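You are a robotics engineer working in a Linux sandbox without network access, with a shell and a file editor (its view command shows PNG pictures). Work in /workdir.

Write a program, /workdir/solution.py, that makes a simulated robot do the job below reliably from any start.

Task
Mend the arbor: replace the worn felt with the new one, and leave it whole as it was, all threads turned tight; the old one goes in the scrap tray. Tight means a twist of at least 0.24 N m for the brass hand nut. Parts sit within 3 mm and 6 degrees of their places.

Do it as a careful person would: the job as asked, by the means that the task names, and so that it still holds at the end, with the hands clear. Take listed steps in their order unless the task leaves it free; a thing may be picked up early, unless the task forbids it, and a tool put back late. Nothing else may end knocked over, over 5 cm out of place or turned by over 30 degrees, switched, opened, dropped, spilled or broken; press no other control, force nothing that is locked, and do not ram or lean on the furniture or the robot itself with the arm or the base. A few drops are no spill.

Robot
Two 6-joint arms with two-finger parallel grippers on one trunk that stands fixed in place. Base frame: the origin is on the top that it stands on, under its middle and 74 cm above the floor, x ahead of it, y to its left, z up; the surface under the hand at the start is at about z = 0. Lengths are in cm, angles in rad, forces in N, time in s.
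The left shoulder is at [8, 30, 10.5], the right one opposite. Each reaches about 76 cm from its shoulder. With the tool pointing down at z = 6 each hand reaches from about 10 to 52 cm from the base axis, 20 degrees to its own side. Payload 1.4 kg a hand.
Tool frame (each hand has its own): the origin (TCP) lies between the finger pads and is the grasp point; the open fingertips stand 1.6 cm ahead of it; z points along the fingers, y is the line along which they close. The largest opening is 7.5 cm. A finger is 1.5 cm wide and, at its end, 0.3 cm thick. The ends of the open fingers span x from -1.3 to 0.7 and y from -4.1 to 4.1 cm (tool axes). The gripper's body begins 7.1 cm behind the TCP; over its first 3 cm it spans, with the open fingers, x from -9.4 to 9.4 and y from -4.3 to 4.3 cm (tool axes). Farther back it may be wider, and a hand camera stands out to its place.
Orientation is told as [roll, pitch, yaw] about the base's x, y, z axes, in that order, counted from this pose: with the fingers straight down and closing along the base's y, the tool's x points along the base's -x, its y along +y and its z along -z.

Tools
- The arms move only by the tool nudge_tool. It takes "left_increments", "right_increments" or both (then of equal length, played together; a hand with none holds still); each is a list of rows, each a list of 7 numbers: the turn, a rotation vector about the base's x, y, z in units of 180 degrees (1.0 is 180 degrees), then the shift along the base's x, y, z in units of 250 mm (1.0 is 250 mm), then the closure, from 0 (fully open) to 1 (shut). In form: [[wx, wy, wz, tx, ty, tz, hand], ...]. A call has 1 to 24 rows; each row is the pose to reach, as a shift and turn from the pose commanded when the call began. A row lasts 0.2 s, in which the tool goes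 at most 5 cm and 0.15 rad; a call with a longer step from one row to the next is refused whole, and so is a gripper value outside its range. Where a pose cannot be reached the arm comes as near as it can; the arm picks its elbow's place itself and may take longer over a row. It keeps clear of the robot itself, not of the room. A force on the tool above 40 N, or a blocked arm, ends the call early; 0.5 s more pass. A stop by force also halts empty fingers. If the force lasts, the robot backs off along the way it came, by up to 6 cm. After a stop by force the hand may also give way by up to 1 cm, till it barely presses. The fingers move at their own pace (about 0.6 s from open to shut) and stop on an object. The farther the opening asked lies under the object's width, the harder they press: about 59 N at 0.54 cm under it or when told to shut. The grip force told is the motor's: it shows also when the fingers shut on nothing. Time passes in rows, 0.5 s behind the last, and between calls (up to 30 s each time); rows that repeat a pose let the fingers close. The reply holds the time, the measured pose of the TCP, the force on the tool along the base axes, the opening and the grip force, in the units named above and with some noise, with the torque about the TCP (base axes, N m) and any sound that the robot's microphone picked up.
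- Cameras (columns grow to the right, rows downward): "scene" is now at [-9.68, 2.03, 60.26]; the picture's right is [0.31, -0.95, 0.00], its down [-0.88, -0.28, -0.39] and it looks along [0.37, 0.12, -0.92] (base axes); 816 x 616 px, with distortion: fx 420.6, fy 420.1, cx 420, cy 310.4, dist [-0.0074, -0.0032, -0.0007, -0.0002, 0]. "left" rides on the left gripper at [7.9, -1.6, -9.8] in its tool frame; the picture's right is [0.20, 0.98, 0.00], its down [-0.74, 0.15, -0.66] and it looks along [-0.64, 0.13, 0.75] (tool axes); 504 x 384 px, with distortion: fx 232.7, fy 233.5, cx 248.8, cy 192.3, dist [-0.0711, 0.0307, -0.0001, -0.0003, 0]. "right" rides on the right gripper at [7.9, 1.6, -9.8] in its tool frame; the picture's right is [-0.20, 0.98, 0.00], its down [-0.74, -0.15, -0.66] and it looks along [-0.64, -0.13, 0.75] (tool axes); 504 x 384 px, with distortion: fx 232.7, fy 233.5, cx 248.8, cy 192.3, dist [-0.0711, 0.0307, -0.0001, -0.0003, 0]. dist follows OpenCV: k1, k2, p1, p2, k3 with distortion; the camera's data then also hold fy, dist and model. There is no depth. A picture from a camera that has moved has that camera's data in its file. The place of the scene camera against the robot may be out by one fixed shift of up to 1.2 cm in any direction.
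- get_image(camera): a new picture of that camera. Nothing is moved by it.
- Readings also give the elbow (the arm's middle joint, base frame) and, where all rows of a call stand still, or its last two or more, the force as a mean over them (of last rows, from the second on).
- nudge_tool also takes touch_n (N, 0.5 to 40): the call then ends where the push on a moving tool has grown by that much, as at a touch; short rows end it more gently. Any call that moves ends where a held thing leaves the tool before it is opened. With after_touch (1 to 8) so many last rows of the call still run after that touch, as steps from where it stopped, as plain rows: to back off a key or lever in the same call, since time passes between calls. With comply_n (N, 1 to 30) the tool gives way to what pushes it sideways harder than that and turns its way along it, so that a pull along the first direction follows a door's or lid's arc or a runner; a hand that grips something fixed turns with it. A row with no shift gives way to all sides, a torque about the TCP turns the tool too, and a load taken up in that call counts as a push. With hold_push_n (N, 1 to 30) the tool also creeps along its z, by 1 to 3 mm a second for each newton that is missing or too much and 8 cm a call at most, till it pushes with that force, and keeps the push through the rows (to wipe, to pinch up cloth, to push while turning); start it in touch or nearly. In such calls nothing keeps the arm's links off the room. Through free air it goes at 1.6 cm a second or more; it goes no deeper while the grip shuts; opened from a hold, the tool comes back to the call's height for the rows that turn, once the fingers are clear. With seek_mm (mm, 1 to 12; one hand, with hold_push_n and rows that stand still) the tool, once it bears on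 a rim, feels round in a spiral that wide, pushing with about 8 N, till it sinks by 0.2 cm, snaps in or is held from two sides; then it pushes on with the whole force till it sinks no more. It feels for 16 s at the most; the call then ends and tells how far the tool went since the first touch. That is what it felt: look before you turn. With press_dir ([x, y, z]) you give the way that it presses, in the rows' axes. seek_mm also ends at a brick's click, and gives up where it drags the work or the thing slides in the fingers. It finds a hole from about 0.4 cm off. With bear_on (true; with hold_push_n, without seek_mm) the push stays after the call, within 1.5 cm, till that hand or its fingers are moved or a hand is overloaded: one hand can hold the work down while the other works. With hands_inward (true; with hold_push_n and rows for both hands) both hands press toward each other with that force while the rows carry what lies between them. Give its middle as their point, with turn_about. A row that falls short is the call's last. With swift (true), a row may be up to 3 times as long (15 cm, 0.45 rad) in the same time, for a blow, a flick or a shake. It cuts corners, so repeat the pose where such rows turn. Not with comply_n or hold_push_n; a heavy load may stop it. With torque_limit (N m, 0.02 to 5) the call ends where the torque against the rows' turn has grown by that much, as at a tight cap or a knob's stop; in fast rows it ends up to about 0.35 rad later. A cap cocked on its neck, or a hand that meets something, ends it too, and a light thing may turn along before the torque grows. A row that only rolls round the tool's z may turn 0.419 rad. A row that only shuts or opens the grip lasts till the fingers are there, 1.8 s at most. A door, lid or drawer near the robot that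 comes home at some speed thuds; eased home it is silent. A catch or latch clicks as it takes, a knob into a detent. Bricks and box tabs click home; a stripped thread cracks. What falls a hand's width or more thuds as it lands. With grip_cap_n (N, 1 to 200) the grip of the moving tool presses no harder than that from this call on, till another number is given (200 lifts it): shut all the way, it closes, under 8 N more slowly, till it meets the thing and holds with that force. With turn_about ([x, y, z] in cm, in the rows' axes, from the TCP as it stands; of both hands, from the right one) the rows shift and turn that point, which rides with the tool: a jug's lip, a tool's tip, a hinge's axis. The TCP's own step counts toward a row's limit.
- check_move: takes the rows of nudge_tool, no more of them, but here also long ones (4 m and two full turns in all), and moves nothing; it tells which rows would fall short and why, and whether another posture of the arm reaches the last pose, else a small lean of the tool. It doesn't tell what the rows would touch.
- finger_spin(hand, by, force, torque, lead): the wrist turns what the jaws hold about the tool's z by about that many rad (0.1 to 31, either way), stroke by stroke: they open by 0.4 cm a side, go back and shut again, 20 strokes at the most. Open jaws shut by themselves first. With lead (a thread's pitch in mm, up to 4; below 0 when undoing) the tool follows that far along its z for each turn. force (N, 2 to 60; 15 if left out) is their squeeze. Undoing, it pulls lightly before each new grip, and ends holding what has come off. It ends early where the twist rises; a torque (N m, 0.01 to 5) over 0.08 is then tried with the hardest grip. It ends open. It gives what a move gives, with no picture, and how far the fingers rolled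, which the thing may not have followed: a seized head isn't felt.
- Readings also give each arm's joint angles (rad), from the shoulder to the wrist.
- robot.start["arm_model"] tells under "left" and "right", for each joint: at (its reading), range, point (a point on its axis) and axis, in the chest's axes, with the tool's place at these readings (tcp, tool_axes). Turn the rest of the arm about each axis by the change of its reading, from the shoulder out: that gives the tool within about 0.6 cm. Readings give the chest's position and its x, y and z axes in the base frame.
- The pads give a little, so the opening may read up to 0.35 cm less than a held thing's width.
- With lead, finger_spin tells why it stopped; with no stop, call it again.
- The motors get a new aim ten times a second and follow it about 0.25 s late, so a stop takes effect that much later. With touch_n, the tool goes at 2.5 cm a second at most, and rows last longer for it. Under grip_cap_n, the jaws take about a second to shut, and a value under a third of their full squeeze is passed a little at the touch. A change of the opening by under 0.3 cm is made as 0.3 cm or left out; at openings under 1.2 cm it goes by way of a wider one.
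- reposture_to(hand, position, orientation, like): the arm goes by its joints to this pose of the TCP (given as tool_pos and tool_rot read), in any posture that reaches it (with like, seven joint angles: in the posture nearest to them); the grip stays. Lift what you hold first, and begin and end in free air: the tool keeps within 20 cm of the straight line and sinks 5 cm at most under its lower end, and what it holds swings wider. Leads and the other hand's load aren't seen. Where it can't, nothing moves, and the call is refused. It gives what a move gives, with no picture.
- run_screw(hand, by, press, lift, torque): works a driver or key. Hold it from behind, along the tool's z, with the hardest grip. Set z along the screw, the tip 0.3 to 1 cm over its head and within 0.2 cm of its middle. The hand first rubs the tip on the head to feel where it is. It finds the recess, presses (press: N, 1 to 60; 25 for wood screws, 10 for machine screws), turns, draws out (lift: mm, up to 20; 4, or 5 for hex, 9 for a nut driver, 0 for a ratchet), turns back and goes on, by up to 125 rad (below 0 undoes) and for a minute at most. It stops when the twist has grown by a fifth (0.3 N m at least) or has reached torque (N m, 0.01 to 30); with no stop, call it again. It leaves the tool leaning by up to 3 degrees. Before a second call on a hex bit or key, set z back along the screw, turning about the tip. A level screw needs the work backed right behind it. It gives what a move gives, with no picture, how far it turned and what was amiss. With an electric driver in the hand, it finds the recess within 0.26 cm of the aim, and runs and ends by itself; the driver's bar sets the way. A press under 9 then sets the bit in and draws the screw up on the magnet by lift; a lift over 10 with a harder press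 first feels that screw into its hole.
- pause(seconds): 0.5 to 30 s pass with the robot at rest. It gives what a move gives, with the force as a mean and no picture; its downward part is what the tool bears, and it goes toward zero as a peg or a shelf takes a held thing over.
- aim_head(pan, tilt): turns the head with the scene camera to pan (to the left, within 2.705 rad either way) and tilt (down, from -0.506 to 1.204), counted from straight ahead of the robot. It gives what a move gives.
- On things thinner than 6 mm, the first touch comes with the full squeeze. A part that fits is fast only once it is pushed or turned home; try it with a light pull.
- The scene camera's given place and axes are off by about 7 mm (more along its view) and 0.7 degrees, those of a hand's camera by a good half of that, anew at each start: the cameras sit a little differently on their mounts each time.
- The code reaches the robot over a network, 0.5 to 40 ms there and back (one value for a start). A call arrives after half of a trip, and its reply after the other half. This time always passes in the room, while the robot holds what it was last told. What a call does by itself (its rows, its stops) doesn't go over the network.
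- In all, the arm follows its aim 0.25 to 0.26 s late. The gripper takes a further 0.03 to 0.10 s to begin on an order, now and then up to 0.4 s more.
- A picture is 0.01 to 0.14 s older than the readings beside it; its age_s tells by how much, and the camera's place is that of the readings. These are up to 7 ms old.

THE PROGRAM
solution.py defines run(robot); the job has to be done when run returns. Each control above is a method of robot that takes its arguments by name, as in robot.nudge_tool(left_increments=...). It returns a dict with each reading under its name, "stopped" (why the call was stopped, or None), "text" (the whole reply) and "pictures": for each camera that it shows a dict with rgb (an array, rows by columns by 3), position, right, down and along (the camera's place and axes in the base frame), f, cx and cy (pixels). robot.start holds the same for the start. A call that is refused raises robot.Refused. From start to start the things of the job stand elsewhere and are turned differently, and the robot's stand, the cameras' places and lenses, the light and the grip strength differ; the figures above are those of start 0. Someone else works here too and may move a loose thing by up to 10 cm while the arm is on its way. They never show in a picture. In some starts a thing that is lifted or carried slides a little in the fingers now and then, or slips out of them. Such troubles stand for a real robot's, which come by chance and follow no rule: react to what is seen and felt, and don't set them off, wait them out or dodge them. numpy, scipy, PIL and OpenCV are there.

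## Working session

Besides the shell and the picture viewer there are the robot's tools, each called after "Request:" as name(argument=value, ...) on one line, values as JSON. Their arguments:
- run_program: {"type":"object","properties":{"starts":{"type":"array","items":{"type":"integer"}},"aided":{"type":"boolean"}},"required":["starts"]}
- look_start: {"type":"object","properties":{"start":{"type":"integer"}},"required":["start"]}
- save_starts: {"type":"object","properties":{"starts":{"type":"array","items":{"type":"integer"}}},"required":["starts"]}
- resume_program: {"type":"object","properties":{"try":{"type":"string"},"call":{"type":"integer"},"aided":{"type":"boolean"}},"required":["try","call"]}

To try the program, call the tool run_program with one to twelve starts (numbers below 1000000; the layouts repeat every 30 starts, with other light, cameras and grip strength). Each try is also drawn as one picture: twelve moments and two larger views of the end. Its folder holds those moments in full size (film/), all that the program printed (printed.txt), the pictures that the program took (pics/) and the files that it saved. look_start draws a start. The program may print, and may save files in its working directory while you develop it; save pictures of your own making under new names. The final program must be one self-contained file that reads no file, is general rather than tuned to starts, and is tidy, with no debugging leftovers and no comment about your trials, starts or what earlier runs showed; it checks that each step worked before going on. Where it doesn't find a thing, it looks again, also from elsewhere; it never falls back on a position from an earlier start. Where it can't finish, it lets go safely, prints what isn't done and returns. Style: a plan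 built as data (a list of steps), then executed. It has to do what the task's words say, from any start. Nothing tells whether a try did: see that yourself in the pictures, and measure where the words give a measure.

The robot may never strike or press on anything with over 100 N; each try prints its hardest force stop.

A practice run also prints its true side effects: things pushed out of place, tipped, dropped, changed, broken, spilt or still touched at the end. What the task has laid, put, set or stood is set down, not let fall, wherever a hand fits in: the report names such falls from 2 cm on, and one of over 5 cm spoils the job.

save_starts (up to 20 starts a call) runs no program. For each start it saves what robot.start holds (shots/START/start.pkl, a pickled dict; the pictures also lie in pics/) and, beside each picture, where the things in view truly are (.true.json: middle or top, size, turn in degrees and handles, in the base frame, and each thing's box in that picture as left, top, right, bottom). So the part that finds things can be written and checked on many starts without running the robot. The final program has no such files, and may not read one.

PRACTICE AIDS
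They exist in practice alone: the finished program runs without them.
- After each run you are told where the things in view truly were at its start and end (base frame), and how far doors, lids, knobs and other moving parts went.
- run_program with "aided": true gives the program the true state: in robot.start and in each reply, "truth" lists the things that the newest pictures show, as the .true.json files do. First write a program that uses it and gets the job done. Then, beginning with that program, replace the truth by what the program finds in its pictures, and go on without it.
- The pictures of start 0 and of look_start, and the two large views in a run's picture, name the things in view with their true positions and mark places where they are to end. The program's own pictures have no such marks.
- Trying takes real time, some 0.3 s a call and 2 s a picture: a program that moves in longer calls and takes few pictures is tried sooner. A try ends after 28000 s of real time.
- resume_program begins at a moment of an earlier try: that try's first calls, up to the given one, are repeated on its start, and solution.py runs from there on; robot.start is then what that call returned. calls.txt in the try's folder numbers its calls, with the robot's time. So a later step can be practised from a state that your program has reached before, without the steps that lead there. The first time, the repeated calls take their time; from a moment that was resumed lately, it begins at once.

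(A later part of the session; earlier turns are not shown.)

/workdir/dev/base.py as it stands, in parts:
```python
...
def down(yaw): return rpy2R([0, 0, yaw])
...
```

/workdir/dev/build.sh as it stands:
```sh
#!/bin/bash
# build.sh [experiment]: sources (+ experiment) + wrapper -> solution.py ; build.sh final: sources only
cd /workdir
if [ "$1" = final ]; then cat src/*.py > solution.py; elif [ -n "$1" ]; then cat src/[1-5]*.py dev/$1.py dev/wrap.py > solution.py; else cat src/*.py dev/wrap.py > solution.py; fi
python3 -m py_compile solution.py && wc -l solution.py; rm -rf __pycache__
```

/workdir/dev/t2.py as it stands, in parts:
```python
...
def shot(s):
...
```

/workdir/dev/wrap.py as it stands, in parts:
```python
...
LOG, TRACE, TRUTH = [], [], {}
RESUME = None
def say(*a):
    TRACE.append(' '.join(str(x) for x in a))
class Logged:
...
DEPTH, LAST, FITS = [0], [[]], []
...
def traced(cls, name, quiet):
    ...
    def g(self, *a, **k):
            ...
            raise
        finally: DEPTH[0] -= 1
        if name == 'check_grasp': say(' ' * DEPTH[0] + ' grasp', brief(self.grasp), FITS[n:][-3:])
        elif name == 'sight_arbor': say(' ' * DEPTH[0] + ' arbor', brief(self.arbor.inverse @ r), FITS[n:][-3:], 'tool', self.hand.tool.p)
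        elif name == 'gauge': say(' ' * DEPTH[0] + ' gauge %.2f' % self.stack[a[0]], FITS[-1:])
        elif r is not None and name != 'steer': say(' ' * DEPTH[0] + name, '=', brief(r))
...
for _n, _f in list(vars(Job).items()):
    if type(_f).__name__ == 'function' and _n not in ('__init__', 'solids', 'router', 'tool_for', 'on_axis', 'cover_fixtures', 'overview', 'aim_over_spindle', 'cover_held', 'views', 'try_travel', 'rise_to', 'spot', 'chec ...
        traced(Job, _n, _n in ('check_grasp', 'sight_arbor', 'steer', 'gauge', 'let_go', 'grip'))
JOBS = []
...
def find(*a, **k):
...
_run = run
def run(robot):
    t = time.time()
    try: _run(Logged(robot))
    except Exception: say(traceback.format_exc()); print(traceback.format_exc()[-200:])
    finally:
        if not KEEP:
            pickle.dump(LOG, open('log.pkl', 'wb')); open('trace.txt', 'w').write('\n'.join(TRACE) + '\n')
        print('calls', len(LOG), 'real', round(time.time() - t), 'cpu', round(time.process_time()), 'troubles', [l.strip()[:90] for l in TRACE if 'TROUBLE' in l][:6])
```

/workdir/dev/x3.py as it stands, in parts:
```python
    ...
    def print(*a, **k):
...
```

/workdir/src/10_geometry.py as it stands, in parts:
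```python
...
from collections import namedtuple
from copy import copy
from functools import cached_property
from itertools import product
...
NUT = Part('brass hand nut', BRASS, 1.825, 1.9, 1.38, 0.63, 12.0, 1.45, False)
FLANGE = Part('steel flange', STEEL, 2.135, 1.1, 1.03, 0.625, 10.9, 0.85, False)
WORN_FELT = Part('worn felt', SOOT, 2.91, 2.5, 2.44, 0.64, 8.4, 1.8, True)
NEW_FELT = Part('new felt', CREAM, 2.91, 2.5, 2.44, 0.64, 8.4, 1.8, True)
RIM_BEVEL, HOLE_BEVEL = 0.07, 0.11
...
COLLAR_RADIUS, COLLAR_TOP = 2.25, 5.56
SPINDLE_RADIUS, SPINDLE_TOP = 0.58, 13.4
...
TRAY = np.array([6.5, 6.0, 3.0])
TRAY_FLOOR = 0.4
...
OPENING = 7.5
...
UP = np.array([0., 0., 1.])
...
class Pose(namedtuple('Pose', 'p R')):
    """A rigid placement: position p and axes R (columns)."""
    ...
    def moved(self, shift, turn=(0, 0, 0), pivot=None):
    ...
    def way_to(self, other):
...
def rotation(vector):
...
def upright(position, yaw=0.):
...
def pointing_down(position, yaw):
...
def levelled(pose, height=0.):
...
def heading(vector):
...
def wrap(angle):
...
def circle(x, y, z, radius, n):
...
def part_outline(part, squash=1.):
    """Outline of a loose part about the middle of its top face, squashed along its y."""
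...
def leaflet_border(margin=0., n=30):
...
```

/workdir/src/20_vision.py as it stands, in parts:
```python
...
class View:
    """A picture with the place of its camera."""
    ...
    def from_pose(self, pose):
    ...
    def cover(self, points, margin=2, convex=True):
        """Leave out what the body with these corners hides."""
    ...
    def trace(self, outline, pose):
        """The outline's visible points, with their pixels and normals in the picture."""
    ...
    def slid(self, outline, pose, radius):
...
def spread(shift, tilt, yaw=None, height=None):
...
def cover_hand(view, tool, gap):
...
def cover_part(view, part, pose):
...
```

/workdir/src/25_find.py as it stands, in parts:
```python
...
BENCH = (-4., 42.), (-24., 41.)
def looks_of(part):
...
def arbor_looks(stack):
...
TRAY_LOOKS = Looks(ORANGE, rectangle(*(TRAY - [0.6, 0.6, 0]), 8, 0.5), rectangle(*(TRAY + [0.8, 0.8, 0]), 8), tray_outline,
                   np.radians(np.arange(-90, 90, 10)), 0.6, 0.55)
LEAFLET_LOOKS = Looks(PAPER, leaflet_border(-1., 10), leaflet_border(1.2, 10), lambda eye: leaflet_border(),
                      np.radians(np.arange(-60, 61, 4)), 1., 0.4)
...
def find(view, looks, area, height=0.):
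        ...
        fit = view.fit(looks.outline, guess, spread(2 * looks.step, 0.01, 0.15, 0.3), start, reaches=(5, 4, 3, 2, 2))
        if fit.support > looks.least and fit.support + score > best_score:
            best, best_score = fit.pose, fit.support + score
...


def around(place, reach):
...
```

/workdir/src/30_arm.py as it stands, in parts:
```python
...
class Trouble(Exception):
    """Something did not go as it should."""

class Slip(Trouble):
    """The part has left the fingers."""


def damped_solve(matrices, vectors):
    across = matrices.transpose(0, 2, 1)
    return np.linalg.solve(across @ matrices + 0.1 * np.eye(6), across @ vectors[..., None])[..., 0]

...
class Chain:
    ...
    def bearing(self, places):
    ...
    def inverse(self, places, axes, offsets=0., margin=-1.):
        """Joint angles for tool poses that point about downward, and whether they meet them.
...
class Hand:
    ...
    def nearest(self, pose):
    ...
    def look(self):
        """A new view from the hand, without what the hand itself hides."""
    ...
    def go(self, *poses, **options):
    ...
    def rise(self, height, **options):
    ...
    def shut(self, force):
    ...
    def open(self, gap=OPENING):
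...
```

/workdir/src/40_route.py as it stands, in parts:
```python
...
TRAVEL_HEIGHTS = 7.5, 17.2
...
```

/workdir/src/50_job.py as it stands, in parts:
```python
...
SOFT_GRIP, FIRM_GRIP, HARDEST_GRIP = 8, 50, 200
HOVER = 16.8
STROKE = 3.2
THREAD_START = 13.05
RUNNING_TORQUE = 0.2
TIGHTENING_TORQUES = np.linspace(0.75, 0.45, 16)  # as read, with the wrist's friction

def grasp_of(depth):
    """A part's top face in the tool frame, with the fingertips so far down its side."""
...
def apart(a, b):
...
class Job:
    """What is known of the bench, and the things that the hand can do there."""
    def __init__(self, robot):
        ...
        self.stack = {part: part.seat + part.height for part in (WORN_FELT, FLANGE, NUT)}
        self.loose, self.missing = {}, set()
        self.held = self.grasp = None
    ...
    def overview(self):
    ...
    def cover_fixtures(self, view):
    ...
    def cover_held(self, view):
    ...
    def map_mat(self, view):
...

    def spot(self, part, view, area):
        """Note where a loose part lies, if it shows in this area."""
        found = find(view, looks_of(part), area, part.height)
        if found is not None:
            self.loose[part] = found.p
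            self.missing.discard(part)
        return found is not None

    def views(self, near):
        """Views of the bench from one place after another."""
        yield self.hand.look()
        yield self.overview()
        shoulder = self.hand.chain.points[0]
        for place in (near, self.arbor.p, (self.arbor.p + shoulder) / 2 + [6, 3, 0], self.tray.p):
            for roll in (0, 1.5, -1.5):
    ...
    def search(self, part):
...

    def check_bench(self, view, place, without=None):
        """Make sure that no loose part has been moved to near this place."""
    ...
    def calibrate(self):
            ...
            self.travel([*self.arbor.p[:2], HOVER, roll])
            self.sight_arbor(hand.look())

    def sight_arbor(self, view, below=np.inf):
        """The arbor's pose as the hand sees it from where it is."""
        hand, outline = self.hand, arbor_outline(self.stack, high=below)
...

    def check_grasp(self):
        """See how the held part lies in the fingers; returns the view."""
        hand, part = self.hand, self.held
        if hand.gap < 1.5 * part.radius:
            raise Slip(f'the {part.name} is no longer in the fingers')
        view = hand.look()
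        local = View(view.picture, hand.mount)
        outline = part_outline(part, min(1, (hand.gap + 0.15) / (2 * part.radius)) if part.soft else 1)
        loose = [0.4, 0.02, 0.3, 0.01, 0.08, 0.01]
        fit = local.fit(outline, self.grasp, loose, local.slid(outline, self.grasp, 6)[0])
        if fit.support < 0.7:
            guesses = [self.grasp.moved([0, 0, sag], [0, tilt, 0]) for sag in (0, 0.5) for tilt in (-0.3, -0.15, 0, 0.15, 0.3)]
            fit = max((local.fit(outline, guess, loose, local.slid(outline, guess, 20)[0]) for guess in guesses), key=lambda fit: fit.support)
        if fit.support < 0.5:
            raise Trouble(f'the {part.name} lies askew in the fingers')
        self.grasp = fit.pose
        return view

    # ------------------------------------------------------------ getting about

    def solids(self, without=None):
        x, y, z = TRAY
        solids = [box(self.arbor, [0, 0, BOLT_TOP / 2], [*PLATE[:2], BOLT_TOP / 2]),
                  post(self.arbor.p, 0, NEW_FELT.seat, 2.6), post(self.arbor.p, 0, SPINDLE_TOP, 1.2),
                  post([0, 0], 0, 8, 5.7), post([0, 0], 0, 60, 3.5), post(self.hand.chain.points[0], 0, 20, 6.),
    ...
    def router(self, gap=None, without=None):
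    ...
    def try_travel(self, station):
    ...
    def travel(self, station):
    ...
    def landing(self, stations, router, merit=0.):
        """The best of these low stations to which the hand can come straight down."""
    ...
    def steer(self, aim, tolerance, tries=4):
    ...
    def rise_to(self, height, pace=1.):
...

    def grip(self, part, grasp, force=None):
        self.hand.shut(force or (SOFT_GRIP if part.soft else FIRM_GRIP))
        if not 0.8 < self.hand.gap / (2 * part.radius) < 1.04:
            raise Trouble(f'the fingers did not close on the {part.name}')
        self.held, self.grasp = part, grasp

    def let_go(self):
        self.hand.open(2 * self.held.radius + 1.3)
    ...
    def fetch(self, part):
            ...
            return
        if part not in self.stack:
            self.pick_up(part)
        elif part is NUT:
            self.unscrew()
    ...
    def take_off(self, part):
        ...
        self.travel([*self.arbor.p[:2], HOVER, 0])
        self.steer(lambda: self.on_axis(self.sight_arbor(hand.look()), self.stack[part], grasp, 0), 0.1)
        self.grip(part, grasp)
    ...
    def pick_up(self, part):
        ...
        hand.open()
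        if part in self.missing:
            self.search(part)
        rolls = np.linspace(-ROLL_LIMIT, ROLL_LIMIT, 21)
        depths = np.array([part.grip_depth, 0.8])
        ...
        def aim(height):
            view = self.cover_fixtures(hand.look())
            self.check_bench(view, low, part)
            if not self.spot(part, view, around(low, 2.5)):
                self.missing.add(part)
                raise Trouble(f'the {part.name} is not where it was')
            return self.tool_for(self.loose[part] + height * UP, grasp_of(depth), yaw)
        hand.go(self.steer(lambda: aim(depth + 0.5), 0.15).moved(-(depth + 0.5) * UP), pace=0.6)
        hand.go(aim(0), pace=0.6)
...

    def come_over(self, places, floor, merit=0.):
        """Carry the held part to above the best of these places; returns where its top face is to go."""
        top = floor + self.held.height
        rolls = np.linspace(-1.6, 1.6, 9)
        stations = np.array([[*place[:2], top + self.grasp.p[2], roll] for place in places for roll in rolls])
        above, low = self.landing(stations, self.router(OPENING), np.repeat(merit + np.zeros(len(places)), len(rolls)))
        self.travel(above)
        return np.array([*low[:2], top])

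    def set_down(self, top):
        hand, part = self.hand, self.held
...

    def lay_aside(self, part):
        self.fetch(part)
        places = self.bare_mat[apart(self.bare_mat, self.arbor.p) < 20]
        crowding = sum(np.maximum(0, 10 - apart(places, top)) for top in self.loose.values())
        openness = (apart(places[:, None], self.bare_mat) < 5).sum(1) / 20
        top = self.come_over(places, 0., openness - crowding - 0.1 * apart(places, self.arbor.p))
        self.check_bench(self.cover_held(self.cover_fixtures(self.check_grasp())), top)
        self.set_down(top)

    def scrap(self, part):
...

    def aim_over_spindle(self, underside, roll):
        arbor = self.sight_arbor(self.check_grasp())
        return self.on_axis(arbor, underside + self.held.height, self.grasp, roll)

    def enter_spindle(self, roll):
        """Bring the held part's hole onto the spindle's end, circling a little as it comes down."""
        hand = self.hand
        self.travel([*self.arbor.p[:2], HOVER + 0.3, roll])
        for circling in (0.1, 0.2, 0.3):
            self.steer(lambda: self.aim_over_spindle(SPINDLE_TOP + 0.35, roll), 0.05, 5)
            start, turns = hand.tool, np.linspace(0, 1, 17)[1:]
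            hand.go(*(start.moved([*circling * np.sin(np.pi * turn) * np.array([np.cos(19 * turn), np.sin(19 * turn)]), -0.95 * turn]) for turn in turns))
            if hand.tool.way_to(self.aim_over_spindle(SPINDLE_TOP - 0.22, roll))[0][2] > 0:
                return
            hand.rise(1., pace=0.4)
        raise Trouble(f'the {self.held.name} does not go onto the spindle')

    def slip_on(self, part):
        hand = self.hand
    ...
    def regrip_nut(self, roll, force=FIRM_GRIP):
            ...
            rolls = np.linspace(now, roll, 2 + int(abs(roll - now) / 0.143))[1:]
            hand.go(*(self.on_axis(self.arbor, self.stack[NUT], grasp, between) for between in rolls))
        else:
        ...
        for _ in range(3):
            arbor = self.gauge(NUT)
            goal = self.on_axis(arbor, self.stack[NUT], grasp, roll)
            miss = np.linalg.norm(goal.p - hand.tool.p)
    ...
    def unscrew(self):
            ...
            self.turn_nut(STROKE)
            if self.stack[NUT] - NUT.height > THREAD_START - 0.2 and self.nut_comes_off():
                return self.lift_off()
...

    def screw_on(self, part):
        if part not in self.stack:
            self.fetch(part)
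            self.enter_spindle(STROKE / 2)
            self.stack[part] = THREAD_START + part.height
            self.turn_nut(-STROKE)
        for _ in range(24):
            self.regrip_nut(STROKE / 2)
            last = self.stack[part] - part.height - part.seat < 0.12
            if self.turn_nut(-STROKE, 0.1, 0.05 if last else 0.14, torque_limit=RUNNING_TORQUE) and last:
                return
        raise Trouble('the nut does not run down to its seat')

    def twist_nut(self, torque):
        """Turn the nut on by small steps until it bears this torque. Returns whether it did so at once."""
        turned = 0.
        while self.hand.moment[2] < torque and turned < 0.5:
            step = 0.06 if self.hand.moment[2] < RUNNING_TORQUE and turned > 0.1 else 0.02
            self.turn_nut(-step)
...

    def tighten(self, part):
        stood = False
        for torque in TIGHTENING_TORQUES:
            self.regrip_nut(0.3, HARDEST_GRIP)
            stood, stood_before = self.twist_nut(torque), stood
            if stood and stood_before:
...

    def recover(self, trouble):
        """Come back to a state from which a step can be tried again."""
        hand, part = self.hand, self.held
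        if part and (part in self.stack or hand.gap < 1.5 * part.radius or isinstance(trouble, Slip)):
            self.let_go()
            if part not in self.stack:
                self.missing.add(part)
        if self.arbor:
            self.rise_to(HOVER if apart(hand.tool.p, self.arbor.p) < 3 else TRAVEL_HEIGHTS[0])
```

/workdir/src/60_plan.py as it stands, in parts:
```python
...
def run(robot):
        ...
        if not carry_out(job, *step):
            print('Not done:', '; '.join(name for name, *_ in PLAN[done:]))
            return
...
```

```bash
cd /workdir && cp -r src /tmp/src_before_027 && python3 - <<'EOF'
import re
p='src/50_job.py'; s=open(p).read()
def sub(a,b,cnt=1):
    global s
    assert s.count(a)>=1,(a,s.count(a))
    assert cnt!=1 or s.count(a)==1,(a,s.count(a))
    s=s.replace(a,b)
def method(name,new):
    """replace a whole method"""
    global s
    m=re.search(r'    def %s\(.*?(?=\n    def |\n    # ---|\Z)'%name,s,re.S)
    assert m,name
    s=s[:m.start()]+new.strip('\n')+'\n'+s[m.end():]

sub('''RUNNING_TORQUE = 0.2
''','''ENTRY_OFFSETS = (0, 0), (0.17, 0), (-0.17, 0), (0, 0.17), (0, -0.17)
ENTRY_WAY = [np.array([radius * np.cos(0.9 * k), radius * np.sin(0.9 * k), -depth]) for k, (radius, depth) in
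             enumerate(zip(np.interp(range(24), [3, 11, 18, 23], [0, 0.5, 0.5, 0]), np.interp(range(24), [-1, 3, 23], [0, 0.6, 0.95])))]
RUNNING_TORQUE = 0.2
''')

method('survey','''
    def overviews(self):
        """Views from the head, turned one way after another."""
        yield self.overview()
        pan, tilt = self.robot.start['head pan, tilt']
        for turn, lift in ((-0.35, 0), (0.35, 0), (0, 0.2), (0, 0)):
            self.robot.aim_head(pan=pan + turn, tilt=tilt - lift)
            yield self.overview()

    def survey(self):
        for view in self.overviews():
            found = [find(view, looks, BENCH) for looks in (arbor_looks(self.stack), TRAY_LOOKS, LEAFLET_LOOKS)]
            if all(found):
                self.arbor, self.tray, self.leaflet = map(levelled, found)
                self.map_mat(self.cover_known(view))
                self.spot(NEW_FELT, view, BENCH)
                return
        raise Trouble('the arbor, the tray or the leaflet is not in sight')
''')
method('cover_fixtures','''
    def cover_known(self, view):
        """Leave out what the leaflet, the arbor and the held part hide."""
        view.cover(self.leaflet(leaflet_border(n=40)[:, :3]))
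        view.cover(self.arbor(np.vstack([circle(0, 0, z, COLLAR_RADIUS, 12)[:, :3] for z in (2, NEW_FELT.seat)])))
        for part, top in self.stack.items():
            cover_part(view, part, self.arbor @ upright(top * UP))
        return self.cover_held(view)
''')
sub("self.loose, self.missing = {}, set()","self.loose = {}")
method('spot','''
    def spot(self, part, view, area):
        """Note where a loose part lies, if it shows in this area."""
        found = find(view, looks_of(part), area, part.height)
        if found:
            self.loose[part] = found.p
        return bool(found)

    def spot_tray(self, view, area):
        found = find(view, TRAY_LOOKS, area)
        if found:
            self.tray = levelled(found)
        return bool(found)
''')
method('views','''
    def views(self):
        """Views of the bench from one place after another."""
        yield self.hand.look()
        yield self.overview()
        shoulder = self.hand.chain.points[0]
        for place in (self.hand.tool.p, self.arbor.p, (self.arbor.p + shoulder) / 2 + [6, 3, 0], self.tray.p):
            for roll in (0, 1.5, -1.5):
                if any(self.try_travel([*place[:2], height, roll]) for height in (HOVER, 13, 10)):
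                    yield self.hand.look()
            yield self.overview()
        yield from self.overviews()
''')
method('search','''
    def locate(self, part):
        """Look for a part, unless it is known where it is."""
        if part is self.held or part in self.stack or part in self.loose:
            return
        if apart(self.hand.tool.p, self.arbor.p) < 3 and self.on_spindle(part):
            return
        if not (any(self.spot(part, self.cover_known(view), BENCH) for view in self.views()) or self.on_spindle(part)):
            raise Trouble(f'the {part.name} is nowhere to be seen')

    def on_spindle(self, part):
        """Look whether a part has come to rest on the spindle."""
        self.travel([*self.arbor.p[:2], HOVER + 0.3, 0])
        return bool(self.gauge(part, np.arange(part.seat, SPINDLE_TOP + 0.3, 0.3) + part.height))
''')
sub("self.sight_arbor(hand.look())\n\n    def sight","self.sight_arbor(hand.look(), SPINDLE_TOP + 1)\n\n    def sight")
sub('''    def sight_arbor(self, view, below=np.inf):
        """The arbor's pose as the hand sees it from where it is."""''','''    def sight_arbor(self, view, below=NEW_FELT.seat + 0.1):
        """The arbor's pose as the hand sees it from where it is, by its edges below this height."""''')
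method('gauge','''
    def gauge(self, part, tops):
        """See how high the topmost part sits on the spindle, near one of these heights. Returns the arbor's pose, or None."""
        view = self.hand.look()
        arbor = self.sight_arbor(view)
        view, rim = view.from_pose(self.hand.tool @ self.hand.mount), circle(0, 0, -RIM_BEVEL, part.radius, 64)
        fits = [view.fit(lambda eye: rim, arbor @ upright(top * UP), spread(0.05, 0.01, height=0.3), reaches=(5, 4, 3, 2, 2)) for top in tops]
        fit = max(fits, key=lambda fit: fit.support)
        if fit.support < 0.48:
            return None
        self.stack[part] = arbor.inverse(fit.pose.p)[2]
        return arbor

    def regauge(self, part):
        """The same for a part that should be there; if it is not, it counts as lost."""
        arbor = self.gauge(part, self.stack[part] + np.array([0, -0.3, 0.3]))
        if not arbor:
            del self.stack[part]
            raise Trouble(f'the {part.name} does not show in its place on the spindle')
        return arbor
''')
method('check_grasp','''
    def check_grasp(self):
        """See how the held part lies in the fingers; returns the view."""
        hand, part = self.hand, self.held
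        if hand.gap < 1.6 * part.radius:
            raise Slip(f'the {part.name} is no longer in the fingers')
        view = hand.look()
        local = View(view.picture, hand.mount)
        cover_hand(local, upright([0, 0, 0]), hand.gap)
        outline = part_outline(part, min(1, (hand.gap + 0.15) / (2 * part.radius)) if part.soft else 1)

        def fit_near(guess, radius, tilt):
            return local.fit(outline, guess, [0.4, 0.02, 0.3, 0.003, tilt, 0.003], local.slid(outline, guess, radius)[0])
        fit = fit_near(self.grasp, 6, 0.08)
        if fit.support < 0.65:
            guesses = [self.grasp.moved([0, 0, sag], [0, tilt, 0]) for sag in (0, 0.5) for tilt in (-0.3, -0.15, 0, 0.15, 0.3)]
            fit = max(fit, *(fit_near(guess, 20, 0.08) for guess in guesses), key=lambda fit: fit.support)
        if fit.support < 0.45:
            raise Askew(f'the {part.name} lies askew in the fingers')
        if np.linalg.norm(self.grasp.way_to(fit.pose)[1]) < 0.05:
            fit = fit_near(Pose(fit.pose.p, self.grasp.R), 2, 0.003)
        self.grasp = fit.pose
        return view
''')
method('tool_for','''
    def tool_for(self, underside, part, grasp, yaw):
        """The tool pose that puts a grasped part's underside here, with the part as upright as the wrist allows."""
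        tool = pointing_down([0, 0, 0], yaw)
        R = rotation(np.cross(tool.R @ grasp.R[:, 2], UP)) @ tool.R
        lever = grasp(-part.height * UP)
        R = self.hand.nearest(Pose(underside - R @ lever, R)).R
        return Pose(underside - R @ lever, R)
''')
method('on_axis','''
    def on_axis(self, arbor, underside, part, grasp, roll):
        yaw = self.hand.chain.bearing(self.arbor.p) + roll
        return arbor @ self.arbor.inverse @ self.tool_for(self.arbor(underside * UP), part, grasp, yaw)
''')
method('grip','''
    def grip(self, part, grasp, force=None):
        self.hand.shut(force or (SOFT_GRIP if part.soft else FIRM_GRIP))
        if not 0.8 < self.hand.gap / (2 * part.radius) < 1.04:
            raise Trouble(f'the fingers did not close on the {part.name}')
        self.held, self.grasp = part, grasp.moved(0, [0, -self.hand.tool.R[2, 0], 0])
''')
sub('''            return
        if part not in self.stack:
            self.pick_up(part)''','''            return
        self.locate(part)
        if part not in self.stack:
            self.pick_up(part)''')
sub("self.steer(lambda: self.on_axis(self.sight_arbor(hand.look()), self.stack[part], grasp, 0), 0.1)",
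    "self.steer(lambda: self.on_axis(self.sight_arbor(hand.look()), self.stack[part] - part.height, part, grasp, 0), 0.1)")
sub('''        if part in self.missing:
            self.search(part)
''','')
sub('''            view = self.cover_fixtures(hand.look())
            self.check_bench(view, low, part)
            if not self.spot(part, view, around(low, 2.5)):
                self.missing.add(part)
                raise Trouble(f'the {part.name} is not where it was')
            return self.tool_for(self.loose[part] + height * UP, grasp_of(depth), yaw)
''','''            view = self.cover_known(hand.look())
            self.check_bench(view, low, part)
            self.confirm(part, view)
            return self.tool_for(self.loose[part] + (height - part.height) * UP, part, grasp_of(depth), yaw)
''')
sub('''    def check_bench(self''','''    def confirm(self, part, view):
        """Make sure that a loose part lies where it should; if not, it counts as lost."""
        if not self.spot(part, view, around(self.loose.pop(part), 2.5)):
            raise Trouble(f'the {part.name} is not where it should be')

    def check_bench(self''')
method('come_over','''
    def come_over(self, places, floor, merit=0.):
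        """Carry the held part to above the best of these places; returns that place."""
        height, rolls = floor + self.held.height + self.grasp.p[2], np.linspace(-1.6, 1.6, 9)
        stations = np.array([[*place[:2], height, roll] for place in places for roll in rolls])
        above, low = self.landing(stations, self.router(OPENING), np.repeat(merit + np.zeros(len(places)), len(rolls)))
        self.travel(above)
        return np.array([*low[:2], floor])
''')
method('set_down','''
    def set_down(self, place):
        hand, part = self.hand, self.held
        goal = self.tool_for(place, part, self.grasp, heading(-hand.tool.R[:, 0]))
        hand.go(goal.moved(UP), pace=1.5)
        hand.go(goal.moved(-0.15 * UP), pace=0.3)
        self.let_go()
        self.loose[part] = place + part.height * UP
        self.rise_to(TRAVEL_HEIGHTS[0], 1.5)
        self.confirm(part, self.cover_known(hand.look()))

    def bare_place(self):
        """Carry the held part to above a bare place on the mat; returns that place."""
        places = self.bare_mat[apart(self.bare_mat, self.arbor.p) < 20]
        crowding = sum(np.maximum(0, 10 - apart(places, top)) for top in self.loose.values())
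        openness = (apart(places[:, None], self.bare_mat) < 5).sum(1) / 20
        place = self.come_over(places, 0., openness - crowding - 0.1 * apart(places, self.arbor.p))
        self.check_bench(self.cover_known(self.hand.look()), place)
        return place
''')
method('lay_aside','''
    def lay_aside(self, part):
        self.locate(part)
        if part not in self.loose:
            self.fetch(part)
            place = self.bare_place()
            self.check_grasp()
            self.set_down(place)
''')
method('scrap','''
    def in_tray(self, part):
        return part in self.loose and np.all(np.abs(self.tray.inverse(self.loose[part])[:2]) < TRAY[:2] - part.radius / 2)

    def scrap(self, part):
        self.locate(part)
        if self.in_tray(part):
            return
        self.fetch(part)
        place = self.come_over([self.tray.p], TRAY_FLOOR)
        if not self.spot_tray(self.cover_known(self.check_grasp()), around(place, 2.5)):
            any(self.spot_tray(self.cover_known(view), BENCH) for view in self.views())
            raise Trouble('the tray is not where it was')
        self.set_down(self.tray(TRAY_FLOOR * UP))
''')
method('aim_over_spindle','''
    def aim_over_spindle(self, underside, roll):
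        arbor = self.sight_arbor(self.check_grasp())
        return self.on_axis(arbor, underside, self.held, self.grasp, roll)
''')
method('enter_spindle','''
    def enter_spindle(self, roll):
        """Bring the held part's hole onto the spindle's end, circling with a light push as it comes down."""
        hand = self.hand
        self.travel([*self.arbor.p[:2], HOVER + 0.3, roll])
        for offset in ENTRY_OFFSETS:
            self.steer(lambda: self.aim_over_spindle(SPINDLE_TOP + 0.35, roll) @ upright([*offset, 0]), 0.08, 5)
            start = hand.tool
            hand.go(*(start.moved(way) for way in ENTRY_WAY))
            if hand.tool.way_to(self.aim_over_spindle(SPINDLE_TOP - 0.18, roll))[0][2] > 0:
                return
            hand.rise(1., pace=0.4)
        raise Askew(f'the {self.held.name} does not go onto the spindle')
''')
method('slip_on','''
    def is_seated(self, part):
        return part in self.stack and abs(self.stack[part] - part.height - part.seat) < SEAT_TOLERANCE

    def slip_on(self, part):
        self.locate(part)
        if not self.is_seated(part):
            self.fetch(part)
            self.enter_spindle(0)
            self.hand.go(self.on_axis(self.arbor, part.seat - 0.1, part, self.grasp, 0), pace=0.4)
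            self.let_go()
            self.stack[part] = part.seat + part.height
            self.rise_to(self.stack[part] + 3.5, 1.5)
            self.regauge(part)
            if not self.is_seated(part):
                raise Trouble(f'the {part.name} is not on its seat')
        self.stack[part] = part.seat + part.height
        self.rise_to(HOVER, 1.5)
''')
sub("THREAD_START = 13.05\n","THREAD_START = 13.05\nSEAT_TOLERANCE = 0.33\n")
sub("hand.go(*(self.on_axis(self.arbor, self.stack[NUT], grasp, between) for between in rolls))","hand.go(*(self.on_axis(self.arbor, self.stack[NUT] - NUT.height, NUT, grasp, between) for between in rolls))")
sub('''            arbor = self.gauge(NUT)
            goal = self.on_axis(arbor, self.stack[NUT], grasp, roll)''','''            arbor = self.regauge(NUT)
            goal = self.on_axis(arbor, self.stack[NUT] - NUT.height, NUT, grasp, roll)''')
sub("THREAD_START - 0.2 and","THREAD_START - 0.15 and")
method('screw_on','''
    def screw_on(self, part):
        self.locate(part)
        if part not in self.stack:
            self.fetch(part)
            self.enter_spindle(STROKE / 2)
            self.stack[part] = THREAD_START + part.height
            self.turn_nut(-STROKE)
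            if self.nut_comes_off():
                self.lift_off()
                raise Trouble('the thread has not taken')
        for _ in range(24):
            self.regrip_nut(STROKE / 2)
            last = self.is_seated(part)
            if self.turn_nut(-STROKE, 0.1, 0.05 if last else 0.14, torque_limit=RUNNING_TORQUE) and last:
                return
        raise Trouble('the nut does not run down to its seat')
''')
sub('''    def tighten(self, part):
        stood = False
''','''    def tighten(self, part):
        if not self.is_seated(part):
            self.screw_on(part)
        stood = False
''')
method('recover','''
    def recover(self, trouble):
        """Come back to a state from which a step can be tried again."""
        hand, part = self.hand, self.held
        if part and (part in self.stack or hand.gap < 1.6 * part.radius or isinstance(trouble, Slip)):
            self.let_go()
        if not self.held:
            hand.open()
        if self.arbor:
            self.rise_to(HOVER + 0.3 if apart(hand.tool.p, self.arbor.p) < 3 else TRAVEL_HEIGHTS[0])
        if self.held and isinstance(trouble, Askew):
            self.set_down(self.bare_place())

    def give_up(self):
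        """Lay down what the hand holds, and take the hand away from it."""
        for _ in range(3):
            with suppress(Trouble, self.robot.Refused):
                return self.recover(Askew())
''')
open(p,'w').write(s)

p='src/30_arm.py'; s=open(p).read()
sub('''class Slip(Trouble):
    """The part has left the fingers."""
''','''class Slip(Trouble):
    """The part has left the fingers."""


class Askew(Trouble):
    """The part has to be laid down and taken anew."""
''')
open(p,'w').write(s)
p='src/10_geometry.py'; s=open(p).read()
sub("from copy import copy\n","from contextlib import suppress\nfrom copy import copy\n")
open(p,'w').write(s)
p='src/25_find.py'; s=open(p).read()
sub("if fit.support > looks.least and fit.support","if fit.support > looks.least and fit.count >= 40 and fit.support")
open(p,'w').write(s)
p='src/60_plan.py'; s=open(p).read()
sub("            print('Not done","            job.give_up()\n            print('Not done")
open(p,'w').write(s)

p='dev/wrap.py'; s=open(p).read()
sub("'cover_fixtures',","'cover_known', 'overviews', 'spot_tray', 'confirm', 'in_tray', 'is_seated', 'regauge', 'locate', 'bare_place',")
sub("say(' ' * DEPTH[0] + ' gauge %.2f' % self.stack[a[0]], FITS[-1:])","say(' ' * DEPTH[0] + ' gauge %.2f' % self.stack.get(a[0], -1), max(FITS[n + 1:]), 'of', len(FITS) - n - 1)")
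sub('''    try: _run(Logged(robot))
''','''    try:
        _run(Logged(robot))
        if UNDO and JOBS[0].is_seated(NUT) and NEW_FELT in JOBS[0].stack:
            job = JOBS[0]; say('UNDO TEST'); job.regrip_nut(0., HARDEST_GRIP); ms = []
            for _ in range(14):
                job.turn_nut(0.02); ms.append(job.hand.moment[2])
                if len(ms) > 3 and ms[-1] > min(ms) + 0.15: break
            print('undo', min(ms), ms[-1], len(ms)); job.let_go(); job.withdraw()
''')
sub("RESUME = None\n","RESUME = None\nUNDO = True\n")
open(p,'w').write(s)
EOF
dev/build.sh; grep -n "missing\|cover_fixtures" src/*.py
cat > /tmp/f40.py <<'EOF'
exec(open('/workdir/dev/t2.py').read())
stack={part: part.seat + part.height for part in (WORN_FELT, FLANGE, NUT)}
_fit=View.fit; F=[]
def fit(self,*a,**k):
    r=_fit(self,*a,**k); F.append(r.support); return r
View.fit=fit
for s in range(int(sys.argv[1]),40,2):
    st,T=shot(s)
    class R: start=st; get_image=lambda self,camera: st; Refused=Exception
    j=Job(R()); F.clear()
    v=j.overview(); out=[]
    for looks in (arbor_looks(stack), TRAY_LOOKS, LEAFLET_LOOKS):
        F.clear(); p=find(v,looks,BENCH); out.append('%.2f%s'%(max(F) if F else 0,'' if p else '!'))
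    try: j.survey()
    except Exception as e: print(s,out,e); continue
    off=j.arbor.p-[19,7,0]
    e=j.loose.get(NEW_FELT); 
    print(s,out,'tray',(j.tray.p-off-[15,-10,0])[:2].round(1),'felt',None if e is None else (e-off-T['new felt']['centre'])[:2].round(1), '%.2f'%max(F[-2:]))
EOF
(python3 /tmp/f40.py 0 > /tmp/o0 & python3 /tmp/f40.py 1 > /tmp/o1; wait); cat /tmp/o0 /tmp/o1 | sort -n | tr -d "'[],"
```

```text
1418 solution.py
0 0.86 0.75 0.73 tray 0.2 0.1 felt 0.1 0.1 0.96
1 0.82 0.97 0.76 tray -0.3  0.4 felt -0.2 -0.3 0.93
2 0.89 0.82 0.70 tray 0.2 0.  felt 0.1 0.1 0.98
3 0.81 0.75 0.54 tray 0.3 0.2 felt -0.1  0.  0.91
4 0.81 0.75 0.76 tray 0.1 0.3 felt -0.2 -0.2 0.96
5 0.86 0.75 0.72 tray 0.2 0.1 felt 0.1 0.1 0.97
6 0.83 0.75 0.72 tray 0.  0.2 felt  0.1 -0.1 0.92
7 0.85 0.75 0.72 tray 0.1 0.3 felt -0.3  0.1 0.90
8 0.79 0.80 0.80 tray 0.1 0.  felt 0.  0.1 0.90
9 0.83 0.96 0.74 tray -0.4  0.2 felt -0.2 -0.2 0.94
10 0.84 0.84 0.72 tray 0.2 0.2 felt -0. -0. 0.92
11 0.82 1.00 0.76 tray -0.3  0.3 felt -0.2 -0.2 0.89
12 0.83 1.00 0.75 tray -0.1  0.2 felt -0.2  0.1 0.95
13 0.86 0.75 0.76 tray 0.1 0.2 felt -0.1  0.  0.92
14 0.87 0.75 0.65 tray 0.1 0.1 felt  0. -0. 0.91
15 0.84 0.75 0.81 tray 0.2 0.3 felt -0.1 -0.2 0.93
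16 0.86 0.99 0.64 tray -0.2  0.2 felt -0.2 -0.2 0.97
17 0.80 0.75 0.72 tray 0.2 0.2 felt -0.2 -0.1 0.90
18 0.85 0.86 0.84 tray 0.1 0.3 felt -0.  -0.1 0.93
19 0.83 0.75 0.78 tray -0.   0.2 felt -0.   0.1 0.82
20 0.84 0.91 0.62 tray  0.3 -0.4 felt 0.2 0.3 0.52
21 0.84 1.00 0.73 tray  0.6 -0.6 felt 0. 0. 0.36
22 0.85 1.00 0.69 tray  0.2 -0.  felt -0.1  0.  0.91
23 0.84 0.99 0.80 tray -0.4  0.4 felt -0.4 -0.4 0.29
24 0.83 1.00 0.70 tray -0.1  0.1 felt -0.3 -0.  0.97
25 0.83 0.77 0.78 tray 0.2 0.3 felt -0.2 -0.1 0.89
26 0.83 0.75 0.71 tray 0.2 0.2 felt  0.  -0.1 0.96
27 0.85 0.78 0.75 tray 0.  0.1 felt 0. 0. 0.94
28 0.85 0.94 0.69 tray 0. 0. felt 0.2 0.1 0.94
29 0.85 0.75 0.74 tray 0.2 0.2 felt  0. -0. 0.93
30 0.84 0.96 0.70 tray -0.4  0.4 felt -0.1 -0.3 0.93
31 0.89 0.98 0.72 tray -0.2  0.1 felt 0.4 0.2 0.97
32 0.88 0.77 0.62 tray  0.  -0.1 felt 0.4 0.  0.71
33 0.77 1.00 0.79 tray -0.2  0.3 felt -0. -0. 0.91
34 0.86 1.00 0.86 tray -0.   0.1 felt -0.  0. 0.94
35 0.85 0.75 0.69 tray 0.  0.2 felt  0.1 -0.1 0.98
36 0.80 0.75 0.63 tray 0.3 0.2 felt -0.2 -0.1 0.94
37 0.82 1.00 0.66 tray  0.7 -0.4 felt 0.4 0.1 0.34
38 0.80 1.00 0.80 tray -0.2  0.4 felt -0.3 -0.2 0.83
39 0.82 0.97 0.68 tray -0.   0.3 felt -0.5 -0.3 0.93
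```

Request:
run_program(starts=[0,1,3,4,7,8,9,10], aided=true)

```text
start 0: the program ran to its end; ended at 640 s after 392 calls; force stops 0; side effects: none; picture: runs/027_start0/film.png
truly, at the start (base frame, cm): new felt middle [18.1, 21.3, 1.3], turned -82.0 degrees; steel flange middle [19.0, 7.0, 11.5], turned -90.0 degrees; brass hand nut middle [19.0, 7.0, 12.9], turned -90.0 degrees; worn felt middle [19.0, 7.0, 9.7], turned -90.0 degrees; tray top [15.0, -10.0, 0.4], turned -90.0 degrees; leaflet middle [38.0, -5.1, 13.3], turned -81.0 degrees; dial gauge middle [23.0, 50.0, 6.2], turned -90.0 degrees; scrap tray middle [15.0, -10.0, 1.5], turned -90.0 degrees; gauge holder middle [23.0, 50.0, 2.4], turned -90.0 degrees; black clamp knob middle [9.0, 45.0, 1.1], turned 90.0 degrees; leaflet middle [41.9, 68.0, 13.3], turned -90.0 degrees; blue gauge arm middle [10.4, 53.0, 1.2], turned -86.0 degrees
truly, at the end (base frame, cm): new felt middle [19.0, 7.0, 9.6], turned -163.0 degrees; steel flange middle [19.0, 7.0, 11.4], turned -99.0 degrees; brass hand nut middle [19.0, 7.0, 12.9], turned -146.0 degrees; worn felt middle [15.2, -9.8, 1.7], turned -107.0 degrees; tray top [15.0, -10.0, 0.4], turned -90.0 degrees; leaflet middle [38.0, -5.1, 13.3], turned -81.0 degrees; scrap tray middle [15.0, -10.0, 1.5], turned -90.0 degrees; black clamp knob middle [9.0, 45.0, 1.1], turned 90.0 degrees
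The arbor is mended.
undo -0.71 -0.26 9
calls 393 real 853 cpu 20 troubles []

start 1: the program ran to its end; ended at 600 s after 376 calls; force stops 0; side effects: none; picture: runs/027_start1/film.png
truly, at the start (base frame, cm): new felt middle [16.3, 22.6, 1.3], turned 7.0 degrees; steel flange middle [19.0, 7.0, 11.5], turned -90.0 degrees; brass hand nut middle [19.0, 7.0, 12.9], turned -90.0 degrees; worn felt middle [19.0, 7.0, 9.7], turned -90.0 degrees; tray top [15.0, -10.0, 0.4], turned -90.0 degrees; dial gauge middle [23.0, 50.0, 6.2], turned -90.0 degrees; gauge holder middle [23.0, 50.0, 2.4], turned -90.0 degrees; leaflet middle [43.0, -1.9, 13.3], turned -83.0 degrees; scrap tray middle [15.0, -10.0, 1.5], turned -90.0 degrees; black clamp knob middle [9.0, 45.0, 1.1], turned 90.0 degrees; leaflet middle [41.9, 68.0, 13.3], turned -90.0 degrees; blue gauge arm middle [10.4, 53.0, 1.2], turned -86.0 degrees; granite gauge stand middle [18.0, 68.0, 9.1], turned -90.0 degrees
truly, at the end (base frame, cm): new felt middle [19.0, 7.0, 9.6], turned -96.0 degrees; steel flange middle [19.0, 7.0, 11.4], turned -89.0 degrees; brass hand nut middle [19.0, 7.0, 12.9], turned -113.0 degrees; worn felt middle [14.8, -9.9, 1.7], turned -107.0 degrees; tray top [15.0, -10.0, 0.4], turned -90.0 degrees; scrap tray middle [15.0, -10.0, 1.5], turned -90.0 degrees; leaflet middle [43.0, -1.9, 13.3], turned -83.0 degrees; black clamp knob middle [9.0, 45.0, 1.1], turned 90.0 degrees
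put the new felt on the spindle: the new felt is not where it should be
The arbor is mended.
undo -0.77 -0.6 9
calls 377 real 771 cpu 19 troubles ['TROUBLE in steer the new felt is not where it should be [(0.98, 118), (0.05, 55)]']

start 3: the program ran to its end; ended at 593 s after 340 calls; force stops 0; side effects: none; picture: runs/027_start3/film.png
truly, at the start (base frame, cm): new felt middle [13.0, 14.7, 1.3], turned 17.0 degrees; steel flange middle [19.0, 7.0, 11.5], turned -90.0 degrees; brass hand nut middle [19.0, 7.0, 12.9], turned -90.0 degrees; worn felt middle [19.0, 7.0, 9.7], turned -90.0 degrees; tray top [15.0, -10.0, 0.4], turned -90.0 degrees; gauge holder middle [23.0, 50.0, 2.4], turned -90.0 degrees; black clamp knob middle [9.0, 45.0, 1.1], turned 90.0 degrees; leaflet middle [45.7, 3.1, 13.3], turned -90.0 degrees; blue gauge arm middle [10.4, 53.0, 1.2], turned -86.0 degrees; scrap tray middle [15.0, -10.0, 1.5], turned -90.0 degrees; leaflet middle [41.9, 68.0, 13.3], turned -90.0 degrees; granite gauge stand middle [18.0, 68.0, 9.1], turned -90.0 degrees
truly, at the end (base frame, cm): new felt middle [19.0, 7.0, 9.6], turned 133.0 degrees; steel flange middle [19.0, 7.0, 11.4], turned -81.0 degrees; brass hand nut middle [19.0, 7.0, 12.9], turned -126.0 degrees; worn felt middle [15.1, -10.0, 1.7], turned -105.0 degrees; tray top [15.0, -10.0, 0.4], turned -90.0 degrees; scrap tray middle [15.0, -10.0, 1.5], turned -90.0 degrees; leaflet middle [45.7, 3.1, 13.3], turned -90.0 degrees; black clamp knob middle [9.0, 45.0, 1.1], turned 90.0 degrees
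The arbor is mended.
undo -0.62 -0.44 6
calls 341 real 817 cpu 19 troubles []

start 4: the program ran to its end; ended at 605 s after 372 calls; force stops 0; side effects: none; picture: runs/027_start4/film.png
truly, at the start (base frame, cm): new felt middle [19.2, 21.1, 1.3], turned 13.0 degrees; steel flange middle [19.0, 7.0, 11.5], turned -90.0 degrees; brass hand nut middle [19.0, 7.0, 12.9], turned -90.0 degrees; worn felt middle [19.0, 7.0, 9.7], turned -90.0 degrees; tray top [15.0, -10.0, 0.4], turned -90.0 degrees; dial gauge middle [23.0, 50.0, 6.2], turned -90.0 degrees; gauge holder middle [23.0, 50.0, 2.4], turned -90.0 degrees; leaflet middle [40.4, 1.3, 13.3], turned -100.0 degrees; scrap tray middle [15.0, -10.0, 1.5], turned -90.0 degrees; black clamp knob middle [9.0, 45.0, 1.1], turned 90.0 degrees; leaflet middle [41.9, 68.0, 13.3], turned -90.0 degrees; blue gauge arm middle [10.4, 53.0, 1.2], turned -86.0 degrees; granite gauge stand middle [18.0, 68.0, 9.1], turned -90.0 degrees
truly, at the end (base frame, cm): new felt middle [19.0, 7.0, 9.6], turned -126.0 degrees; steel flange middle [19.0, 7.0, 11.4], turned -88.0 degrees; brass hand nut middle [19.0, 7.0, 12.9], turned -102.0 degrees; worn felt middle [15.0, -9.5, 1.7], turned -129.0 degrees; tray top [15.0, -10.0, 0.4], turned -90.0 degrees; leaflet middle [40.4, 1.3, 13.3], turned -100.0 degrees; scrap tray middle [15.0, -10.0, 1.5], turned -90.0 degrees; black clamp knob middle [9.0, 45.0, 1.1], turned 90.0 degrees
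put the new felt on the spindle: the new felt is not where it should be
The arbor is mended.
undo -0.27 -0.11 12
calls 373 real 847 cpu 16 troubles ['TROUBLE in steer the new felt is not where it should be [(0.86, 121), (0.23, 86)]']

start 7: the program ran to its end; ended at 618 s after 418 calls; force stops 0; side effects: none; picture: runs/027_start7/film.png
truly, at the start (base frame, cm): new felt middle [26.5, 2.5, 1.3], turned 17.0 degrees; steel flange middle [19.0, 7.0, 11.5], turned -90.0 degrees; brass hand nut middle [19.0, 7.0, 12.9], turned -90.0 degrees; worn felt middle [19.0, 7.0, 9.7], turned -90.0 degrees; tray top [15.0, -10.0, 0.4], turned -90.0 degrees; leaflet middle [44.1, 16.0, 13.3], turned -89.0 degrees; gauge holder middle [23.0, 50.0, 2.4], turned -90.0 degrees; black clamp knob middle [9.0, 45.0, 1.1], turned 90.0 degrees; blue gauge arm middle [10.4, 53.0, 1.2], turned -86.0 degrees; scrap tray middle [15.0, -10.0, 1.5], turned -90.0 degrees; leaflet middle [41.9, 68.0, 13.3], turned -90.0 degrees; granite gauge stand middle [18.0, 68.0, 9.1], turned -90.0 degrees
truly, at the end (base frame, cm): new felt middle [19.0, 7.0, 9.6], turned -46.0 degrees; steel flange middle [19.0, 7.0, 11.4], turned -78.0 degrees; brass hand nut middle [19.0, 7.0, 12.9], turned -140.0 degrees; worn felt middle [15.2, -10.4, 1.7], turned -130.0 degrees; tray top [15.0, -10.0, 0.4], turned -90.0 degrees; scrap tray middle [15.0, -10.0, 1.5], turned -90.0 degrees; leaflet middle [44.1, 16.0, 13.3], turned -89.0 degrees; black clamp knob middle [9.0, 45.0, 1.1], turned 90.0 degrees
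The arbor is mended.
undo -0.9 -0.73 8
calls 419 real 821 cpu 17 troubles []

start 8: the program ran to its end; ended at 580 s after 325 calls; force stops 0; side effects: none; picture: runs/027_start8/film.png
truly, at the start (base frame, cm): new felt middle [11.8, 13.5, 1.3], turned -159.0 degrees; steel flange middle [19.0, 7.0, 11.5], turned -90.0 degrees; brass hand nut middle [19.0, 7.0, 12.9], turned -90.0 degrees; worn felt middle [19.0, 7.0, 9.7], turned -90.0 degrees; tray top [15.0, -10.0, 0.4], turned -90.0 degrees; dial gauge middle [23.0, 50.0, 6.2], turned -90.0 degrees; gauge holder middle [23.0, 50.0, 2.4], turned -90.0 degrees; black clamp knob middle [9.0, 45.0, 1.1], turned 90.0 degrees; blue gauge arm middle [10.4, 53.0, 1.2], turned -86.0 degrees; leaflet middle [41.9, 68.0, 13.3], turned -90.0 degrees; scrap tray middle [15.0, -10.0, 1.5], turned -90.0 degrees; leaflet middle [41.5, 5.6, 13.3], turned -82.0 degrees; granite gauge stand middle [18.0, 68.0, 9.1], turned -90.0 degrees
truly, at the end (base frame, cm): new felt middle [19.0, 7.0, 9.7], turned -40.0 degrees; steel flange middle [19.0, 7.0, 11.4], turned -94.0 degrees; brass hand nut middle [19.0, 7.0, 12.9], turned -74.0 degrees; worn felt middle [15.2, -10.3, 1.7], turned -106.0 degrees; tray top [15.0, -10.0, 0.4], turned -90.0 degrees; leaflet middle [41.5, 5.6, 13.3], turned -82.0 degrees; scrap tray middle [15.0, -10.0, 1.5], turned -90.0 degrees; black clamp knob middle [9.0, 45.0, 1.1], turned 90.0 degrees
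The arbor is mended.
undo -0.64 -0.1 9
calls 326 real 762 cpu 19 troubles []

start 9: the program ran to its end; ended at 603 s after 363 calls; force stops 0; side effects: none; picture: runs/027_start9/film.png
truly, at the start (base frame, cm): new felt middle [23.9, 21.9, 1.3], turned 114.0 degrees; steel flange middle [19.0, 7.0, 11.5], turned -90.0 degrees; brass hand nut middle [19.0, 7.0, 12.9], turned -90.0 degrees; worn felt middle [19.0, 7.0, 9.7], turned -90.0 degrees; tray top [15.0, -10.0, 0.4], turned -90.0 degrees; leaflet middle [42.4, 17.3, 13.3], turned -83.0 degrees; gauge holder middle [23.0, 50.0, 2.4], turned -90.0 degrees; black clamp knob middle [9.0, 45.0, 1.1], turned 90.0 degrees; blue gauge arm middle [10.4, 53.0, 1.2], turned -86.0 degrees; scrap tray middle [15.0, -10.0, 1.5], turned -90.0 degrees; leaflet middle [41.9, 68.0, 13.3], turned -90.0 degrees; granite gauge stand middle [18.0, 68.0, 9.1], turned -90.0 degrees
truly, at the end (base frame, cm): new felt middle [19.0, 7.0, 9.6], turned 143.0 degrees; steel flange middle [19.0, 7.0, 11.4], turned -103.0 degrees; brass hand nut middle [19.0, 7.0, 12.9], turned -141.0 degrees; worn felt middle [14.8, -10.3, 1.7], turned -132.0 degrees; tray top [15.0, -10.0, 0.4], turned -90.0 degrees; scrap tray middle [15.0, -10.0, 1.5], turned -90.0 degrees; leaflet middle [42.4, 17.3, 13.3], turned -83.0 degrees; black clamp knob middle [9.0, 45.0, 1.1], turned 90.0 degrees
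The arbor is mended.
undo -0.8 -0.63 7
calls 364 real 768 cpu 17 troubles []

start 10: the program ran to its end; ended at 684 s after 461 calls; force stops 0; side effects: none; picture: runs/027_start10/film.png
truly, at the start (base frame, cm): new felt middle [22.2, 28.3, 1.3], turned -115.0 degrees; steel flange middle [19.0, 7.0, 11.5], turned -90.0 degrees; brass hand nut middle [19.0, 7.0, 12.9], turned -90.0 degrees; worn felt middle [19.0, 7.0, 9.7], turned -90.0 degrees; tray top [15.0, -10.0, 0.4], turned -90.0 degrees; dial gauge middle [23.0, 50.0, 6.2], turned -90.0 degrees; gauge holder middle [23.0, 50.0, 2.4], turned -90.0 degrees; leaflet middle [38.7, 0.5, 13.3], turned -89.0 degrees; scrap tray middle [15.0, -10.0, 1.5], turned -90.0 degrees; black clamp knob middle [9.0, 45.0, 1.1], turned 90.0 degrees; leaflet middle [41.9, 68.0, 13.3], turned -90.0 degrees; blue gauge arm middle [10.4, 53.0, 1.2], turned -86.0 degrees; granite gauge stand middle [18.0, 68.0, 9.1], turned -90.0 degrees
truly, at the end (base frame, cm): new felt middle [19.0, 7.0, 9.6], turned 156.0 degrees; steel flange middle [19.0, 7.0, 11.4], turned -90.0 degrees; brass hand nut middle [19.0, 7.0, 12.9], turned -140.0 degrees; worn felt middle [15.1, -9.8, 1.7], turned -129.0 degrees; tray top [15.0, -10.0, 0.4], turned -90.0 degrees; leaflet middle [38.7, 0.5, 13.3], turned -89.0 degrees; scrap tray middle [15.0, -10.0, 1.5], turned -90.0 degrees; black clamp knob middle [9.0, 45.0, 1.1], turned 90.0 degrees
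The arbor is mended.
undo -0.89 -0.63 10
calls 462 real 985 cpu 18 troubles []
```

```bash
cd /workdir && cat > dev/tight.py <<'EOF'
import sys,re,glob
for d in sys.argv[1:]:
    for f in sorted(glob.glob(f'/workdir/runs/{d}*/trace.txt')):
        L=open(f).read().split('\n')
        try: i=next(k for k,l in enumerate(L) if l.startswith('tighten'))
        except StopIteration: continue
        print('==',f.split('/')[-2]); cur=[]
        st=[l for l in L[:i] if 'torque grew' in l and '#' in l]
        if st: print('  stop',re.sub(r'.*(yaw\S+).*(Mz \S+).*(row \d+).*',r'\1 \2 \3',st[-1]))
        for k,l in enumerate(L[i:],i):
            if 'twist_nut' in l and '=' not in l or 'UNDO' in l: 
                if cur: print('  ',' '.join(cur))
                cur=[l.strip()[-9:]+':']
            m=re.search(r'yaw(\S+) .*Mz (\S+) gap (\S+)',l)
            if m and 'turn_nut' in L[k-1]: cur.append('%s'%m.group(2))
        print('  ',' '.join(cur))
EOF
python3 dev/tight.py 027
```

```text
(no output)
```

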